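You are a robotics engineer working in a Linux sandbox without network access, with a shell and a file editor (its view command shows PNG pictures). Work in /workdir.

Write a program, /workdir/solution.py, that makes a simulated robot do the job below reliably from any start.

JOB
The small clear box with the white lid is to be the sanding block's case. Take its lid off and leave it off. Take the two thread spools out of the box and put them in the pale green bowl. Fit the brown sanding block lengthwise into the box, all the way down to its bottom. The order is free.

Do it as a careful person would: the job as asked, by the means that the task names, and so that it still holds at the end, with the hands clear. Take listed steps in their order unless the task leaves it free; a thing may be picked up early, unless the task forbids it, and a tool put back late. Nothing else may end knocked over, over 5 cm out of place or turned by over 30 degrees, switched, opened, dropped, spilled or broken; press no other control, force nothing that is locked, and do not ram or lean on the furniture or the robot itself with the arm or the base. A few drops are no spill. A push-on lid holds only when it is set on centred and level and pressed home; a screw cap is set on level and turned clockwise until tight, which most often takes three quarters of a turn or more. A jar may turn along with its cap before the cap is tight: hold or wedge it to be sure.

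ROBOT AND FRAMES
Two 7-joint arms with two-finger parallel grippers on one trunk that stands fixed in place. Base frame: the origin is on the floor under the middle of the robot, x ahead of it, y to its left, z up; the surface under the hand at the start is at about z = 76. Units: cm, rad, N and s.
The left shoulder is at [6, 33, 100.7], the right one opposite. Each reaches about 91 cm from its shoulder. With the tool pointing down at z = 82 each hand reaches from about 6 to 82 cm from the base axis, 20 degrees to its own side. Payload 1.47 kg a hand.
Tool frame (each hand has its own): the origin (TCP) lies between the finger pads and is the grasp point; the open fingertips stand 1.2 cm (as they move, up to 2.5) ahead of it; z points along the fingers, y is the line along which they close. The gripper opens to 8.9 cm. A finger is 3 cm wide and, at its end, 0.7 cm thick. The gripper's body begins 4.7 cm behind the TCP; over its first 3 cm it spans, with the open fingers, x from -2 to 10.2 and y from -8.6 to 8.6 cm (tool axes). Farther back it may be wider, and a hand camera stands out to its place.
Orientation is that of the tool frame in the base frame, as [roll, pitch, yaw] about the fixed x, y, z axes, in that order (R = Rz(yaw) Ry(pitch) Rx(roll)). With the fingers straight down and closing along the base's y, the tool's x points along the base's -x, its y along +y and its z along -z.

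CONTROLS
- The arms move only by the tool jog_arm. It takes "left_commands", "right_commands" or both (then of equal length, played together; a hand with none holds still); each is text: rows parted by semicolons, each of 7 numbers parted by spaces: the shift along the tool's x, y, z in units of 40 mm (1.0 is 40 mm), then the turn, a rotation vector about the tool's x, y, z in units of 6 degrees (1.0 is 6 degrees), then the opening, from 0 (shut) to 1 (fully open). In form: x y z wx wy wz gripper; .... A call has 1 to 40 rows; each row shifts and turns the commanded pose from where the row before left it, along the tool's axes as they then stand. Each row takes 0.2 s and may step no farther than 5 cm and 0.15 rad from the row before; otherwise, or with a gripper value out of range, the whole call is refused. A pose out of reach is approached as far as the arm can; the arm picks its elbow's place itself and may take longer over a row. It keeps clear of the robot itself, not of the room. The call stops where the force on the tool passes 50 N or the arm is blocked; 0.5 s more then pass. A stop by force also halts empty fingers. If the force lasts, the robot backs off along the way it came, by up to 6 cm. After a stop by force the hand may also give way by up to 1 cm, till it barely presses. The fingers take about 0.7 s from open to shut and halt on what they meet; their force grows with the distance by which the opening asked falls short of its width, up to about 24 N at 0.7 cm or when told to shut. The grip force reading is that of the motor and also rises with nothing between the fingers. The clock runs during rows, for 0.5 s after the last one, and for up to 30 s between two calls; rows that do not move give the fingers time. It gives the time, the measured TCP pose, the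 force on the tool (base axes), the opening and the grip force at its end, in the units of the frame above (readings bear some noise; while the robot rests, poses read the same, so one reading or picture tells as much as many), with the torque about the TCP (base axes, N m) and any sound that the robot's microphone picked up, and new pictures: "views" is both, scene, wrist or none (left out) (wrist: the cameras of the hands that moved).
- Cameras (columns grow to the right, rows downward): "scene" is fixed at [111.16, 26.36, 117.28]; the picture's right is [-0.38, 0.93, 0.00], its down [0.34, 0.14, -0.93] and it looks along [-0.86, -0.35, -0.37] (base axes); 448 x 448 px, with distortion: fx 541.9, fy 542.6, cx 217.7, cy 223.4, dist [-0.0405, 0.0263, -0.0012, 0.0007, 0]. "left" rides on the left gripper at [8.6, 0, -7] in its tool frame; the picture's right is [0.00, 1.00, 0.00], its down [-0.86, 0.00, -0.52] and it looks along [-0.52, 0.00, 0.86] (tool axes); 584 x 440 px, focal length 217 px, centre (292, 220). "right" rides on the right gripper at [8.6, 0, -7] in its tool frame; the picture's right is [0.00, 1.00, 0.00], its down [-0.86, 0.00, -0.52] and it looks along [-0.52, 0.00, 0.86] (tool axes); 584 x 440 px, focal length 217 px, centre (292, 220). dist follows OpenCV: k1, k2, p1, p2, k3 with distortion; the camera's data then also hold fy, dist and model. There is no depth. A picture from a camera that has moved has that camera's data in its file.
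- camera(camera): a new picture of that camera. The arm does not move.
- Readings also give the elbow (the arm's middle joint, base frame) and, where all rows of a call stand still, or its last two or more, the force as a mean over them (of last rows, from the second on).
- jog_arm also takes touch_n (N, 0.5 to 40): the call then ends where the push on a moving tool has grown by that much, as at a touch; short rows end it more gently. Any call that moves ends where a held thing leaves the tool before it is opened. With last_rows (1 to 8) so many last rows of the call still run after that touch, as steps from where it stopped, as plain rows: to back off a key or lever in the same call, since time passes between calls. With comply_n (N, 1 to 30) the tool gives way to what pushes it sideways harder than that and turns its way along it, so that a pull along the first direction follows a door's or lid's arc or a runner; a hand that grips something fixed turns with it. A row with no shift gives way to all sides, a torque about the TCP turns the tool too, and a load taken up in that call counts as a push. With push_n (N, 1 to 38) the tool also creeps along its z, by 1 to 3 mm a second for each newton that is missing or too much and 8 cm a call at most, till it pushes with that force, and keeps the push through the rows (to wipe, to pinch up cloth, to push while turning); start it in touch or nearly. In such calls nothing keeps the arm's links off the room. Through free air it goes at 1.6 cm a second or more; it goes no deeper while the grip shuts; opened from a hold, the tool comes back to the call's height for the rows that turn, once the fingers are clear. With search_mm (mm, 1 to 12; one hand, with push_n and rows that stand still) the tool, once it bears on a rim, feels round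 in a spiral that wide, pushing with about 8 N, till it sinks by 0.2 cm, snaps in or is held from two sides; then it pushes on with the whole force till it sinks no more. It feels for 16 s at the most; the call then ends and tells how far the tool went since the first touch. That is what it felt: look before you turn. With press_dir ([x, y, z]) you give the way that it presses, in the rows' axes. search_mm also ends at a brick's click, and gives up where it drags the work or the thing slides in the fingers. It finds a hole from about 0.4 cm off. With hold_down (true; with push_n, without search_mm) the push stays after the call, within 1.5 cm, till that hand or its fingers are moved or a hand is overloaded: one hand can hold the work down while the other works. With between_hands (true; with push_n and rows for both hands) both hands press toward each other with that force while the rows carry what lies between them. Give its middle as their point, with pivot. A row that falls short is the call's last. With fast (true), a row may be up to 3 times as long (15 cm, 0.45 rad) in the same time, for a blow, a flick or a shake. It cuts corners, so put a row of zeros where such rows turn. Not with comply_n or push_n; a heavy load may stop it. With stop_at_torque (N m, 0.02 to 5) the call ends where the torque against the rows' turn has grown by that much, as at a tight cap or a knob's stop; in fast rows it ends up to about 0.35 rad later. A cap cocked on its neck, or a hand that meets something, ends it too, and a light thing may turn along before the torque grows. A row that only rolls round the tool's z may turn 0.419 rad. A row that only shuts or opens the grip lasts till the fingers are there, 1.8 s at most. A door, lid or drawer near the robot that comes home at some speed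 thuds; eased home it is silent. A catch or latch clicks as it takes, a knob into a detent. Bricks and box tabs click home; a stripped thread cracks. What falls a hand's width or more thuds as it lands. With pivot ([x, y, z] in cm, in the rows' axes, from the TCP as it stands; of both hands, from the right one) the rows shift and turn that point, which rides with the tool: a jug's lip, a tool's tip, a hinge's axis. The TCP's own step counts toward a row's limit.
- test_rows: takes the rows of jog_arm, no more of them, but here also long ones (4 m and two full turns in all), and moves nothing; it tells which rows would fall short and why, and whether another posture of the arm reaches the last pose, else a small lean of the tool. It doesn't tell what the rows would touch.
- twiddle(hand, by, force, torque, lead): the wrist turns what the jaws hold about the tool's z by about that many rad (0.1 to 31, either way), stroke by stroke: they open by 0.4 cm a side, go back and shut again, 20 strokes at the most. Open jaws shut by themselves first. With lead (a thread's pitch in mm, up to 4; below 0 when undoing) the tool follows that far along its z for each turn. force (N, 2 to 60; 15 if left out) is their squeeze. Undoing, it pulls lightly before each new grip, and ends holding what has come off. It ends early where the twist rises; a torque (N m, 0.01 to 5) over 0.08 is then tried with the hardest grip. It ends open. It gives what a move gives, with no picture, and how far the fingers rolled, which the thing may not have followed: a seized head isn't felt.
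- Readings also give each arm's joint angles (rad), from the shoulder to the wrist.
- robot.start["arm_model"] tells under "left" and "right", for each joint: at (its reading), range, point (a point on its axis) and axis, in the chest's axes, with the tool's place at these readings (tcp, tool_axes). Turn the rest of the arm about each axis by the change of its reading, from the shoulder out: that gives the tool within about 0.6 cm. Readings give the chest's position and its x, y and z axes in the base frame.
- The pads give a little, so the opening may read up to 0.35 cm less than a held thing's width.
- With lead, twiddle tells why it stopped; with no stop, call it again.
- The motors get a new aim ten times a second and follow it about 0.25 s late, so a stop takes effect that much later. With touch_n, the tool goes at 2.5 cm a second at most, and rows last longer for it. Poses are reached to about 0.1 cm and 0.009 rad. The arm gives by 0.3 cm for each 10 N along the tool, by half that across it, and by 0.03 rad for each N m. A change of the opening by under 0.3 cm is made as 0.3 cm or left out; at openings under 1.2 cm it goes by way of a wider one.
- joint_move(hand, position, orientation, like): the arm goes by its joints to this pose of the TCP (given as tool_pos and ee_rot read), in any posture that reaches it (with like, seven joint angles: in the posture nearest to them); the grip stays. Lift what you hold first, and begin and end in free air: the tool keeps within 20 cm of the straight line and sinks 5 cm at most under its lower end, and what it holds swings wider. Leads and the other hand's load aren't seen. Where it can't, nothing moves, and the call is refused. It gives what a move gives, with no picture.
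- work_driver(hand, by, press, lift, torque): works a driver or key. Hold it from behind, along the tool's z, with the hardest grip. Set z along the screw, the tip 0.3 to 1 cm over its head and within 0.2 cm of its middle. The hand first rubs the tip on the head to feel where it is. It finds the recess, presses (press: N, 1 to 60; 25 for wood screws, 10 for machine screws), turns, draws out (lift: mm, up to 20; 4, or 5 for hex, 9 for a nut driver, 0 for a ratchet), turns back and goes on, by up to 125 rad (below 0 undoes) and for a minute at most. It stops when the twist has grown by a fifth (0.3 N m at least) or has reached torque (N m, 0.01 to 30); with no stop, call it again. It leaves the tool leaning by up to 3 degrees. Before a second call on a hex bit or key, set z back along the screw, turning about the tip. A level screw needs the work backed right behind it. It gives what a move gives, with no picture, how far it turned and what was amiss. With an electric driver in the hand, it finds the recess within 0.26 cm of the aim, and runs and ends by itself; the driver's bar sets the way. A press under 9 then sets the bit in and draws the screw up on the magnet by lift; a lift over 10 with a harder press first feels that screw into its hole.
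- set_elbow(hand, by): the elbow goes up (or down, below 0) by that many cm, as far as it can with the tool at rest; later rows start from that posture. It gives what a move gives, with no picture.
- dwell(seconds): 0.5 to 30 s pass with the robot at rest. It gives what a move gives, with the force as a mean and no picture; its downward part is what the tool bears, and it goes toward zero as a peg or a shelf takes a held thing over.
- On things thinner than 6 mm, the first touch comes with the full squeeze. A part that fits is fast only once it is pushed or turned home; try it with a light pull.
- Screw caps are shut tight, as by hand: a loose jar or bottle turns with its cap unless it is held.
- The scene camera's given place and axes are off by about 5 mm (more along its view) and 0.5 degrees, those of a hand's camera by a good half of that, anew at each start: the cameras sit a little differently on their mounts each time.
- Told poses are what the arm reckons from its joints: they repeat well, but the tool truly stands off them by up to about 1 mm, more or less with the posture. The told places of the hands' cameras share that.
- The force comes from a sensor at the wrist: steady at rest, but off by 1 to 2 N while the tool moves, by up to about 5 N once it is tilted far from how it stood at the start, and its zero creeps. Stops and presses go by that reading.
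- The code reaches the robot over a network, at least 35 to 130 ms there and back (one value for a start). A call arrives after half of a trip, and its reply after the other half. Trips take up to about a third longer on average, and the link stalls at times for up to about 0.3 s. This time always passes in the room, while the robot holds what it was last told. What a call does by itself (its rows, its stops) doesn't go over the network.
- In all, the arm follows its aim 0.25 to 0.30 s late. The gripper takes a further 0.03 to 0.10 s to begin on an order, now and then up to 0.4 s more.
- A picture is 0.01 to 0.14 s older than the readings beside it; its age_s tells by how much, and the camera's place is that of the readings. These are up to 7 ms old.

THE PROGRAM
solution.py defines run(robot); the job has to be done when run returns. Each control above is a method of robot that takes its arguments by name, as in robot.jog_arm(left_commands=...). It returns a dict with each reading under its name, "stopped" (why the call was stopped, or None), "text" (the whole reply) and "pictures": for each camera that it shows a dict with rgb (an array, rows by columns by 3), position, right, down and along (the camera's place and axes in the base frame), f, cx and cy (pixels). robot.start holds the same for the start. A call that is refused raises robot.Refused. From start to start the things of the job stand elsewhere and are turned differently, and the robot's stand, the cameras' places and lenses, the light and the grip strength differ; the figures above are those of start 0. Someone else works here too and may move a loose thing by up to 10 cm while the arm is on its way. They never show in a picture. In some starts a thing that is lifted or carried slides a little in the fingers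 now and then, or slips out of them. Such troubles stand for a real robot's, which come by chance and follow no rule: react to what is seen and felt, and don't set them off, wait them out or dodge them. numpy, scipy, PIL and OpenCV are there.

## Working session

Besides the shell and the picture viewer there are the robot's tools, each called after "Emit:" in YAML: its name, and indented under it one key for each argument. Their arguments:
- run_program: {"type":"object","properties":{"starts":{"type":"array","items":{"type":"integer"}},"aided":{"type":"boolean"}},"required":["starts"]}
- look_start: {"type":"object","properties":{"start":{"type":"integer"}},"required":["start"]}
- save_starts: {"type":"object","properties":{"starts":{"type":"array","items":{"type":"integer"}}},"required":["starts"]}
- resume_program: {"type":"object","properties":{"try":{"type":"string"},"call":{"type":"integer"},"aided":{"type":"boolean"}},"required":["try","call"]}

Start 0 reads:
clock: 0.0
left_tool_pos: [43.25, 16.53, 100.96]
left_ee_rot: [-3.142, 0.0, 3.141]
left_ft_force: [0.0, 0.0, 0.0]
left_wrist_torque: [0.0, 0.0, 0.0]
left_finger_gap: 8.87
left_finger_force: 0.1
left_joint angles: [0.686, -0.241, -0.244, 2.162, -0.063, 1.215, -2.672]
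left_elbow: [5.18, 35.29, 130.41]
right_tool_pos: [46.91, -22.31, 100.43]
right_ee_rot: [3.14, 0.0, 3.14]
right_ft_force: [0.0, 0.0, 0.0]
right_wrist_torque: [0.0, 0.0, 0.0]
right_finger_gap: 8.87
right_finger_force: 0.1
right_joint angles: [1.644, -0.569, -1.15, 2.096, -0.529, 1.335, -2.443]
right_elbow: [11.8, -46.59, 126.52]
chest position: [0.0, 0.02, 100.71]
chest axes: [[1.0, -0.0002, 0.0], [0.0002, 1.0, 0.0], [0.0, 0.0, 1.0]]
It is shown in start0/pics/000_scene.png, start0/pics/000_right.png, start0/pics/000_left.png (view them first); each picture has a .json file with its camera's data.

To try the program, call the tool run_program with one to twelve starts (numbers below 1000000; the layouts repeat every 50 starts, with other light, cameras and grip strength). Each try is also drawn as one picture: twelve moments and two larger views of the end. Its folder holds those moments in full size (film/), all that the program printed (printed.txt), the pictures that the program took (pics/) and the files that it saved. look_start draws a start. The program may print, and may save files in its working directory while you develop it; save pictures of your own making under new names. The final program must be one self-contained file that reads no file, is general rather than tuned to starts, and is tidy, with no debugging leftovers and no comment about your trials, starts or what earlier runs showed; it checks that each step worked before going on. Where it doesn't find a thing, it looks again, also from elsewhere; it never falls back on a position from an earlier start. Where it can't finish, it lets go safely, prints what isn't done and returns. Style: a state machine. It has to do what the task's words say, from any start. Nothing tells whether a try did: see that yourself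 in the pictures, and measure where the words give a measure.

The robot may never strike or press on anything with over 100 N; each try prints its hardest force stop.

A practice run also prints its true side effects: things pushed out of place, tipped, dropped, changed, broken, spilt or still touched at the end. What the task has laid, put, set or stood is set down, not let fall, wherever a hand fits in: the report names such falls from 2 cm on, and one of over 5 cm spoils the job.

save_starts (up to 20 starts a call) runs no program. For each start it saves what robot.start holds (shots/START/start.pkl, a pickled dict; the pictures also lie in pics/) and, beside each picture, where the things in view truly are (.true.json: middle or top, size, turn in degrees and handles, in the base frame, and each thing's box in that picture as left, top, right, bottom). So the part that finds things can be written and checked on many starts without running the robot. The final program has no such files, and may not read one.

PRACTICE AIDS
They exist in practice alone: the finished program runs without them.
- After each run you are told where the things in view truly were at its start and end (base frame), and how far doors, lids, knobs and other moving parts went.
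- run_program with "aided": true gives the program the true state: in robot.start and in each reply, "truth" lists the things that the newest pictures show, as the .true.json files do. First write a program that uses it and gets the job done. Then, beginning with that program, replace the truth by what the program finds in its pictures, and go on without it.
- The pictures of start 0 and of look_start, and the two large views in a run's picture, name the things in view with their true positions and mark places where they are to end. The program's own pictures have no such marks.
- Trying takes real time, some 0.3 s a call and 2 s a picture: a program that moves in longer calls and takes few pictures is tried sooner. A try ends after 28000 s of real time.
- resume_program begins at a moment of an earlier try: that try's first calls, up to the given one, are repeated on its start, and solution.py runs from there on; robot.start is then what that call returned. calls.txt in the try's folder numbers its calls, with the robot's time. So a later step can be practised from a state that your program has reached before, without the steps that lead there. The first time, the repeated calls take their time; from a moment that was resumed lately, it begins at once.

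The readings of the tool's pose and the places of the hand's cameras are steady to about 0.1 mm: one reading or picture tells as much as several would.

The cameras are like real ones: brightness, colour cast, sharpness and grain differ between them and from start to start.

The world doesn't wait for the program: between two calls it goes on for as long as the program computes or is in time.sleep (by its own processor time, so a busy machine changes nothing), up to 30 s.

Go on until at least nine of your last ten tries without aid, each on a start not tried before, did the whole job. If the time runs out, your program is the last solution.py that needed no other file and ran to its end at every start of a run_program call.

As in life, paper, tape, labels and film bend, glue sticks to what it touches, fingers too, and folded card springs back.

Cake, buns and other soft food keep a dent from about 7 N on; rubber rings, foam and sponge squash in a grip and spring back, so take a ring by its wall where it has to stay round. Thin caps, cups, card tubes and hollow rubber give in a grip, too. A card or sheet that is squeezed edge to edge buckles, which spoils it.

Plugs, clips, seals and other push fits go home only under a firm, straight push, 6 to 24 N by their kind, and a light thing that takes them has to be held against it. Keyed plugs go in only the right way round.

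```bash
cd /workdir; ls -laR . | head -50; cat start0/pics/*.json; nproc; python3 -c "import cv2, scipy, numpy; print(cv2.__version__, scipy.__version__, numpy.__version__)"
```

```text
.:
total 16
drwxr-xr-x  4 agent agent 4096 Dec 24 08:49 .
drwxr-xr-x 22 root  root  4096 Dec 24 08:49 ..
drwxr-xr-x  2 agent agent 4096 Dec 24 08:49 pics
drwxr-xr-x  3 agent agent 4096 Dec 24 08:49 start0

./pics:
total 8
drwxr-xr-x 2 agent agent 4096 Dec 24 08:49 .
drwxr-xr-x 4 agent agent 4096 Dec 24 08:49 ..

./start0:
total 12
drwxr-xr-x 3 agent agent 4096 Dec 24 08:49 .
drwxr-xr-x 4 agent agent 4096 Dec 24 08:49 ..
drwxr-xr-x 2 agent agent 4096 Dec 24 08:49 pics

./start0/pics:
total 924
drwxr-xr-x 2 agent agent   4096 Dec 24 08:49 .
drwxr-xr-x 3 agent agent   4096 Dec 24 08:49 ..
-rw-r--r-- 1 agent agent    192 Jan  1  1970 000_left.json
-rw-r--r-- 1 agent agent 301352 Jan  1  1970 000_left.png
-rw-r--r-- 1 agent agent    193 Jan  1  1970 000_right.json
-rw-r--r-- 1 agent agent 375272 Jan  1  1970 000_right.png
-rw-r--r-- 1 agent agent    275 Jan  1  1970 000_scene.json
-rw-r--r-- 1 agent agent 244291 Jan  1  1970 000_scene.png
{"position": [34.52, 16.54, 107.98], "right": [0.0013, 1.0, 0.0017], "down": [0.8556, -0.002, 0.5177], "along": [0.5177, 0.0008, -0.8556], "f": 217.3, "cx": 292.0, "cy": 220.0, "age_s": 0.025}{"position": [38.29, -22.23, 107.3], "right": [0.0013, 1.0, 0.0032], "down": [0.8551, -0.0028, 0.5184], "along": [0.5184, 0.0021, -0.8551], "f": 217.3, "cx": 292.0, "cy": 220.0, "age_s": 0.038}{"position": [111.16, 26.36, 117.28], "right": [-0.378, 0.9258, 0.0], "down": [0.3421, 0.1397, -0.9292], "along": [-0.8603, -0.3512, -0.3696], "f": 541.9, "cx": 217.7, "cy": 223.4, "fy": 542.6, "dist": [-0.0405, 0.0263, -0.0012, 0.0007, 0], "model": "radial", "age_s": 0.121}2
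4.12.0 1.16.1 2.3.5
```

View /workdir/start0/pics/000_scene.png

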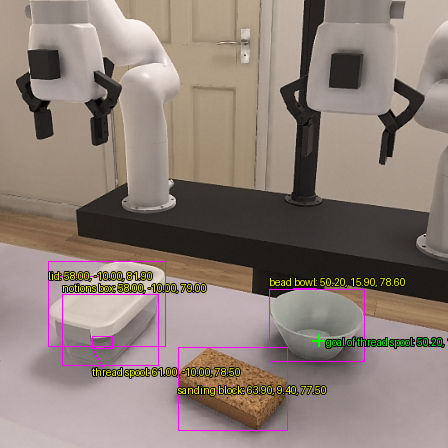

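View /workdir/start0/pics/000_right.png

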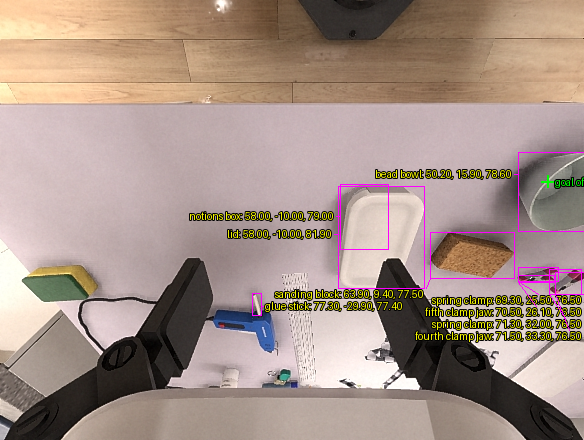

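View /workdir/start0/pics/000_left.png

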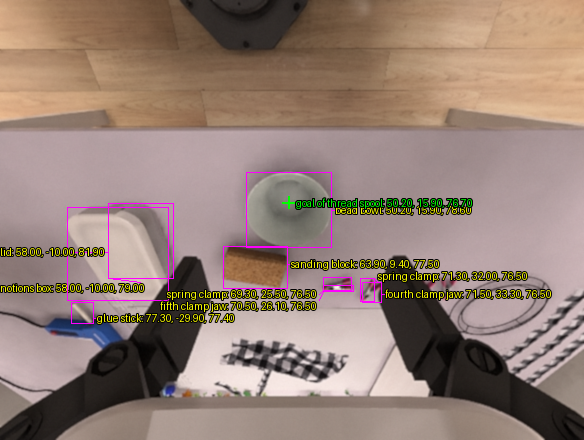

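Emit:
save_starts:
  starts: [0,1,2,3,4,5,6,7,8,9,10,11,12,13,14,15,16,17,18,19]

```text
shots/0: start.pkl, pics/000_scene.true.json, pics/000_right.true.json, pics/000_left.true.json
shots/1: start.pkl, pics/000_scene.true.json, pics/000_right.true.json, pics/000_left.true.json
shots/2: start.pkl, pics/000_scene.true.json, pics/000_right.true.json, pics/000_left.true.json
shots/3: start.pkl, pics/000_scene.true.json, pics/000_right.true.json, pics/000_left.true.json
shots/4: start.pkl, pics/000_scene.true.json, pics/000_right.true.json, pics/000_left.true.json
shots/5: start.pkl, pics/000_scene.true.json, pics/000_right.true.json, pics/000_left.true.json
shots/6: start.pkl, pics/000_scene.true.json, pics/000_right.true.json, pics/000_left.true.json
shots/7: start.pkl, pics/000_scene.true.json, pics/000_right.true.json, pics/000_left.true.json
shots/8: start.pkl, pics/000_scene.true.json, pics/000_right.true.json, pics/000_left.true.json
shots/9: start.pkl, pics/000_scene.true.json, pics/000_right.true.json, pics/000_left.true.json
shots/10: start.pkl, pics/000_scene.true.json, pics/000_right.true.json, pics/000_left.true.json
shots/11: start.pkl, pics/000_scene.true.json, pics/000_right.true.json, pics/000_left.true.json
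shots/12: start.pkl, pics/000_scene.true.json, pics/000_right.true.json, pics/000_left.true.json
shots/13: start.pkl, pics/000_scene.true.json, pics/000_right.true.json, pics/000_left.true.json
shots/14: start.pkl, pics/000_scene.true.json, pics/000_right.true.json, pics/000_left.true.json
shots/15: start.pkl, pics/000_scene.true.json, pics/000_right.true.json, pics/000_left.true.json
shots/16: start.pkl, pics/000_scene.true.json, pics/000_right.true.json, pics/000_left.true.json
shots/17: start.pkl, pics/000_scene.true.json, pics/000_right.true.json, pics/000_left.true.json
shots/18: start.pkl, pics/000_scene.true.json, pics/000_right.true.json, pics/000_left.true.json
shots/19: start.pkl, pics/000_scene.true.json, pics/000_right.true.json, pics/000_left.true.json
```

```bash
cd /workdir; ls -R shots | head -40; cat shots/0/pics/*true.json; python3 -c "
import pickle
d=pickle.load(open('shots/0/start.pkl','rb'))
for k,v in d.items():
    if k!='pictures': print(k,':',v)
for k,v in d['pictures'].items():
    print(k,{a:(b if a!='rgb' else b.shape) for a,b in v.items()})
"
```

```text
shots:
0
1
10
11
12
13
14
15
16
17
18
19
2
3
4
5
6
7
8
9

shots/0:
pics
start.pkl

shots/0/pics:
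000_left.json
000_left.png
000_left.true.json
000_right.json
000_right.png
000_right.true.json
000_scene.json
000_scene.png
000_scene.true.json

shots/1:
pics
start.pkl
{"time_s": 0.0, "things": [{"name": "notions box", "centre": [58.0, -10.0, 79.0], "size": [16.2, 9.0, 6.1], "yaw": 0.0, "tilt": 0, "foot_top_z": [76.0, 82.1], "box": [108, 203, 173, 278]}, {"name": "bead bowl", "centre": [50.2, 15.9, 78.6], "size": [12.0, 11.7, 5.1], "yaw": 18.0, "tilt": 0, "foot_top_z": [76.0, 81.1], "box": [246, 172, 331, 247]}, {"name": "thread spool", "centre": [61.0, -10.0, 78.5], "size": [2.8, 2.8, 4.3], "yaw": -90.0, "tilt": 0, "foot_top_z": [76.4, 80.7]}, {"name": "sanding block", "centre": [63.9, 9.4, 77.5], "size": [11.0, 6.2, 3.0], "yaw": 77.0, "tilt": 0, "foot_top_z": [76.0, 79.0], "box": [223, 246, 287, 288]}, {"name": "lid", "centre": [58.0, -10.0, 81.9], "size": [17.0, 9.8, 1.7], "yaw": 0.0, "tilt": 0, "foot_top_z": [81.1, 82.8], "box": [67, 207, 168, 300]}, {"name": "spring clamp", "centre": [69.3, 25.5, 76.5], "size": [5.9, 1.3, 1.1], "yaw": -75.0, "tilt": 0, "foot_top_z": [76.0, 77.1], "box": [323, 277, 351, 290]}, {"name": "fifth clamp jaw", "centre": [70.5, 26.1, 76.5], "moves": "turns", "axis": [0.0, 0.0, 1.0], "pivot": [70.0, 25.5, 76.5], "now": -0.0, "shut_open": [0.0, 34.0], "box": [323, 285, 353, 291]}, {"name": "glue stick", "centre": [77.3, -29.9, 77.4], "moves": "slides", "axis": [0.99, 0.1, 0.0], "now": 0.0, "shut_open": [0.0, 6.0], "box": [71, 302, 93, 323]}, {"name": "spring clamp", "centre": [71.3, 32.0, 76.5], "size": [5.9, 1.3, 1.1], "yaw": -24.0, "tilt": 0, "foot_top_z": [76.0, 77.1], "box": [360, 278, 374, 301]}, {"name": "fourth clamp jaw", "centre": [71.5, 33.3, 76.5], "moves": "turns", "axis": [0.0, 0.0, 1.0], "pivot": [71.7, 32.5, 76.5], "now": -0.0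, "shut_open": [0.0, 34.0], "box": [362, 282, 381, 302]}]}{"time_s": 0.0, "things": [{"name": "notions box", "centre": [58.0, -10.0, 79.0], "size": [16.2, 9.0, 6.1], "yaw": 0.0, "tilt": 0, "foot_top_z": [76.0, 82.1], "box": [340, 184, 388, 249]}, {"name": "bead bowl", "centre": [50.2, 15.9, 78.6], "size": [12.0, 11.7, 5.1], "yaw": 18.0, "tilt": 0, "foot_top_z": [76.0, 81.1], "box": [518, 152, 584, 231]}, {"name": "thread spool", "centre": [61.0, -10.0, 78.5], "size": [2.8, 2.8, 4.3], "yaw": -90.0, "tilt": 0, "foot_top_z": [76.4, 80.7]}, {"name": "sanding block", "centre": [63.9, 9.4, 77.5], "size": [11.0, 6.2, 3.0], "yaw": 77.0, "tilt": 0, "foot_top_z": [76.0, 79.0], "box": [430, 232, 514, 278]}, {"name": "lid", "centre": [58.0, -10.0, 81.9], "size": [17.0, 9.8, 1.7], "yaw": 0.0, "tilt": 0, "foot_top_z": [81.1, 82.8], "box": [338, 186, 424, 288]}, {"name": "spring clamp", "centre": [69.3, 25.5, 76.5], "size": [5.9, 1.3, 1.1], "yaw": -75.0, "tilt": 0, "foot_top_z": [76.0, 77.1], "box": [518, 267, 558, 281]}, {"name": "fifth clamp jaw", "centre": [70.5, 26.1, 76.5], "moves": "turns", "axis": [0.0, 0.0, 1.0], "pivot": [70.0, 25.5, 76.5], "now": -0.0, "shut_open": [0.0, 34.0], "box": [518, 275, 554, 282]}, {"name": "glue stick", "centre": [77.3, -29.9, 77.4], "moves": "slides", "axis": [0.99, 0.1, 0.0], "now": 0.0, "shut_open": [0.0, 6.0], "box": [252, 293, 261, 315]}, {"name": "spring clamp", "centre": [71.3, 32.0, 76.5], "size": [5.9, 1.3, 1.1], "yaw": -24.0, "tilt": 0, "foot_top_z": [76.0, 77.1], "box": [549, 269, 581, 294]}, {"name": "fourth clamp jaw", "centre": [71.5, 33.3, 76.5], "moves": "turns", "axis": [0.0, 0.0, 1.0], "pivot": [71.7, 32.5, 76.5], "now": -0.0, "shut_open": [0.0, 34.0], "box": [555, 272, 584, 294]}]}{"time_s": 0.0, "things": [{"name": "notions box",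 "centre": [58.0, -10.0, 79.0], "size": [16.2, 9.0, 6.1], "yaw": 0.0, "tilt": 0, "foot_top_z": [76.0, 82.1], "box": [62, 294, 158, 365]}, {"name": "bead bowl", "centre": [50.2, 15.9, 78.6], "size": [12.0, 11.7, 5.1], "yaw": 18.0, "tilt": 0, "foot_top_z": [76.0, 81.1], "box": [269, 289, 364, 361]}, {"name": "thread spool", "centre": [61.0, -10.0, 78.5], "size": [2.8, 2.8, 4.3], "yaw": -90.0, "tilt": 0, "foot_top_z": [76.4, 80.7], "box": [92, 336, 112, 348]}, {"name": "sanding block", "centre": [63.9, 9.4, 77.5], "size": [11.0, 6.2, 3.0], "yaw": 77.0, "tilt": 0, "foot_top_z": [76.0, 79.0], "box": [178, 347, 287, 430]}, {"name": "lid", "centre": [58.0, -10.0, 81.9], "size": [17.0, 9.8, 1.7], "yaw": 0.0, "tilt": 0, "foot_top_z": [81.1, 82.8], "box": [48, 261, 165, 346]}, {"name": "spring clamp", "centre": [69.3, 25.5, 76.5], "size": [5.9, 1.3, 1.1], "yaw": -75.0, "tilt": 0, "foot_top_z": [76.0, 77.1]}, {"name": "fifth clamp jaw", "centre": [70.5, 26.1, 76.5], "moves": "turns", "axis": [0.0, 0.0, 1.0], "pivot": [70.0, 25.5, 76.5], "now": -0.0, "shut_open": [0.0, 34.0]}, {"name": "glue stick", "centre": [77.3, -29.9, 77.4], "moves": "slides", "axis": [0.99, 0.1, 0.0], "now": 0.0, "shut_open": [0.0, 6.0]}, {"name": "spring clamp", "centre": [71.3, 32.0, 76.5], "size": [5.9, 1.3, 1.1], "yaw": -24.0, "tilt": 0, "foot_top_z": [76.0, 77.1]}, {"name": "fourth clamp jaw", "centre": [71.5, 33.3, 76.5], "moves": "turns", "axis": [0.0, 0.0, 1.0], "pivot": [71.7, 32.5, 76.5], "now": -0.0, "shut_open": [0.0, 34.0]}]}stopped : None
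text : clock: 0.0
left_tool_pos: [43.25, 16.53, 100.96]
left_ee_rot: [-3.142, 0.0, 3.141]
left_ft_force: [0.0, 0.0, 0.0]
left_wrist_torque: [0.0, 0.0, 0.0]
left_finger_gap: 8.87
left_finger_force: 0.1
left_joint angles: [0.686, -0.241, -0.244, 2.162, -0.063, 1.215, -2.672]
left_elbow: [5.18, 35.29, 130.41]
right_tool_pos: [46.91, -22.31, 100.43]
right_ee_rot: [3.14, 0.0, 3.14]
right_ft_force: [0.0, 0.0, 0.0]
right_wrist_torque: [0.0, 0.0, 0.0]
right_finger_gap: 8.87
right_finger_force: 0.1
right_joint angles: [1.644, -0.569, -1.15, 2.096, -0.529, 1.335, -2.443]
right_elbow: [11.8, -46.59, 126.52]
chest position: [0.0, 0.02, 100.71]
chest axes: [[1.0, -0.0002, 0.0], [0.0002, 1.0, 0.0], [0.0, 0.0, 1.0]]
clock : 0.0
left_tool_pos : [43.25, 16.53, 100.96]
left_ee_rot : [-3.142, 0.0, 3.141]
left_ft_force : [0.0, 0.0, 0.0]
left_wrist_torque : [0.0, 0.0, 0.0]
left_finger_gap : 8.87
left_finger_force : 0.1
left_joint angles : [0.686, -0.241, -0.244, 2.162, -0.063, 1.215, -2.672]
left_elbow : [5.18, 35.29, 130.41]
right_tool_pos : [46.91, -22.31, 100.43]
right_ee_rot : [3.14, 0.0, 3.14]
right_ft_force : [0.0, 0.0, 0.0]
right_wrist_torque : [0.0, 0.0, 0.0]
right_finger_gap : 8.87
right_finger_force : 0.1
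right_joint angles : [1.644, -0.569, -1.15, 2.096, -0.529, 1.335, -2.443]
right_elbow : [11.8, -46.59, 126.52]
chest position : [0.0, 0.02, 100.71]
chest axes : [[1.0, -0.0002, 0.0], [0.0002, 1.0, 0.0], [0.0, 0.0, 1.0]]
arm_model : {'left': {'at': [0.68574, -0.2412, -0.24452, 2.16264, -0.06213, 1.21405, -2.6721], 'range': [[-3.05433, 3.05433], [-2.02458, 2.05949], [-3.05433, 3.05433], [-0.05236, 3.15905], [-3.05433, 3.05433], [-1.65806, 3.10669], [-3.05433, 3.05433]], 'point': [[6.0, 33.0, 0.0], [6.0, 33.0, 0.0], [0.58, 37.43, 28.45], [5.22, 35.28, 29.67], [36.46, 19.96, 24.95], [36.46, 19.96, 24.95], [43.23, 16.52, 15.24]], 'axis': [[0.0, 0.0, -1.0], [0.6333, 0.7739, 0.0], [0.1848, -0.1512, -0.9711], [0.4325, 0.8998, -0.0578], [-0.8355, 0.4241, 0.3495], [0.4528, 0.8916, 0.0004], [0.0001, -0.0006, 1.0]], 'slides': [False, False, False, False, False, False, False], 'tcp': [43.23, 16.53, 0.26], 'tool_axes': [[-1.0, 0.0004, 0.0001], [0.0004, 1.0, 0.0006], [-0.0001, 0.0006, -1.0]]}, 'right': {'at': [1.64462, -0.56828, -1.15052, 2.09597, -0.52849, 1.33448, -2.44433], 'range': [[-3.05433, 3.05433], [-2.02458, 2.05949], [-3.05433, 3.05433], [-0.05236, 3.15905], [-3.05433, 3.05433], [-1.65806, 3.10669], [-3.05433, 3.05433]], 'point': [[6.0, -33.0, 0.0], [6.0, -33.0, 0.0], [7.16, -48.73, 24.7], [11.81, -46.57, 25.85], [41.07, -27.21, 24.39], [41.07, -27.21, 24.39], [46.9, -22.31, 14.7]], 'axis': [[0.0, 0.0, 1.0], [-0.9973, -0.0737, 0.0], [0.0397, -0.5367, 0.8428], [-0.4635, 0.7374, 0.4913], [0.746, 0.624, -0.2326], [-0.6414, 0.7672, 0.001], [0.0006, 0.0018, -1.0]], 'slides': [False, False, False, False, False, False, False], 'tcp': [46.91, -22.29, -0.28], 'tool_axes': [[-1.0, 0.0009, -0.0006], [0.0009, 1.0, 0.0018], [0.0006, 0.0018, -1.0]]}}
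scene {'position': array([111.16,  26.36, 117.28]), 'right': array([-0.378 ,  0.9258,  0.    ]), 'down': array([ 0.3421,  0.1397, -0.9292]), 'along': array([-0.8603, -0.3512, -0.3696]), 'f': 541.9, 'cx': 217.7, 'cy': 223.4, 'fy': 542.6, 'dist': array([-0.0405,  0.0263, -0.0012,  0.0007,  0.    ]), 'model': 'radial', 'age_s': 0.121, 'rgb': (448, 448, 3)}
right {'position': array([ 38.29, -22.23, 107.3 ]), 'right': array([0.0013, 1.    , 0.0032]), 'down': array([ 0.8551, -0.0028,  0.5184]), 'along': array([ 0.5184,  0.0021, -0.8551]), 'f': 217.3, 'cx': 292.0, 'cy': 220.0, 'age_s': 0.038, 'rgb': (440, 584, 3)}
left {'position': array([ 34.52,  16.54, 107.98]), 'right': array([0.0013, 1.    , 0.0017]), 'down': array([ 0.8556, -0.002 ,  0.5177]), 'along': array([ 5.177e-01,  8.000e-04, -8.556e-01]), 'f': 217.3, 'cx': 292.0, 'cy': 220.0, 'age_s': 0.025, 'rgb': (440, 584, 3)}
```

Emit:
save_starts:
  starts: [20,21,22,23,24,25,26,27,28,29,30,31,32,33,34,35,36,37,38,39]

```text
shots/20: start.pkl, pics/000_scene.true.json, pics/000_right.true.json, pics/000_left.true.json
shots/21: start.pkl, pics/000_scene.true.json, pics/000_right.true.json, pics/000_left.true.json
shots/22: start.pkl, pics/000_scene.true.json, pics/000_right.true.json, pics/000_left.true.json
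shots/23: start.pkl, pics/000_scene.true.json, pics/000_right.true.json, pics/000_left.true.json
shots/24: start.pkl, pics/000_scene.true.json, pics/000_right.true.json, pics/000_left.true.json
shots/25: start.pkl, pics/000_scene.true.json, pics/000_right.true.json, pics/000_left.true.json
shots/26: start.pkl, pics/000_scene.true.json, pics/000_right.true.json, pics/000_left.true.json
shots/27: start.pkl, pics/000_scene.true.json, pics/000_right.true.json, pics/000_left.true.json
shots/28: start.pkl, pics/000_scene.true.json, pics/000_right.true.json, pics/000_left.true.json
shots/29: start.pkl, pics/000_scene.true.json, pics/000_right.true.json, pics/000_left.true.json
shots/30: start.pkl, pics/000_scene.true.json, pics/000_right.true.json, pics/000_left.true.json
shots/31: start.pkl, pics/000_scene.true.json, pics/000_right.true.json, pics/000_left.true.json
shots/32: start.pkl, pics/000_scene.true.json, pics/000_right.true.json, pics/000_left.true.json
shots/33: start.pkl, pics/000_scene.true.json, pics/000_right.true.json, pics/000_left.true.json
shots/34: start.pkl, pics/000_scene.true.json, pics/000_right.true.json, pics/000_left.true.json
shots/35: start.pkl, pics/000_scene.true.json, pics/000_right.true.json, pics/000_left.true.json
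shots/36: start.pkl, pics/000_scene.true.json, pics/000_right.true.json, pics/000_left.true.json
shots/37: start.pkl, pics/000_scene.true.json, pics/000_right.true.json, pics/000_left.true.json
shots/38: start.pkl, pics/000_scene.true.json, pics/000_right.true.json, pics/000_left.true.json
shots/39: start.pkl, pics/000_scene.true.json, pics/000_right.true.json, pics/000_left.true.json
```

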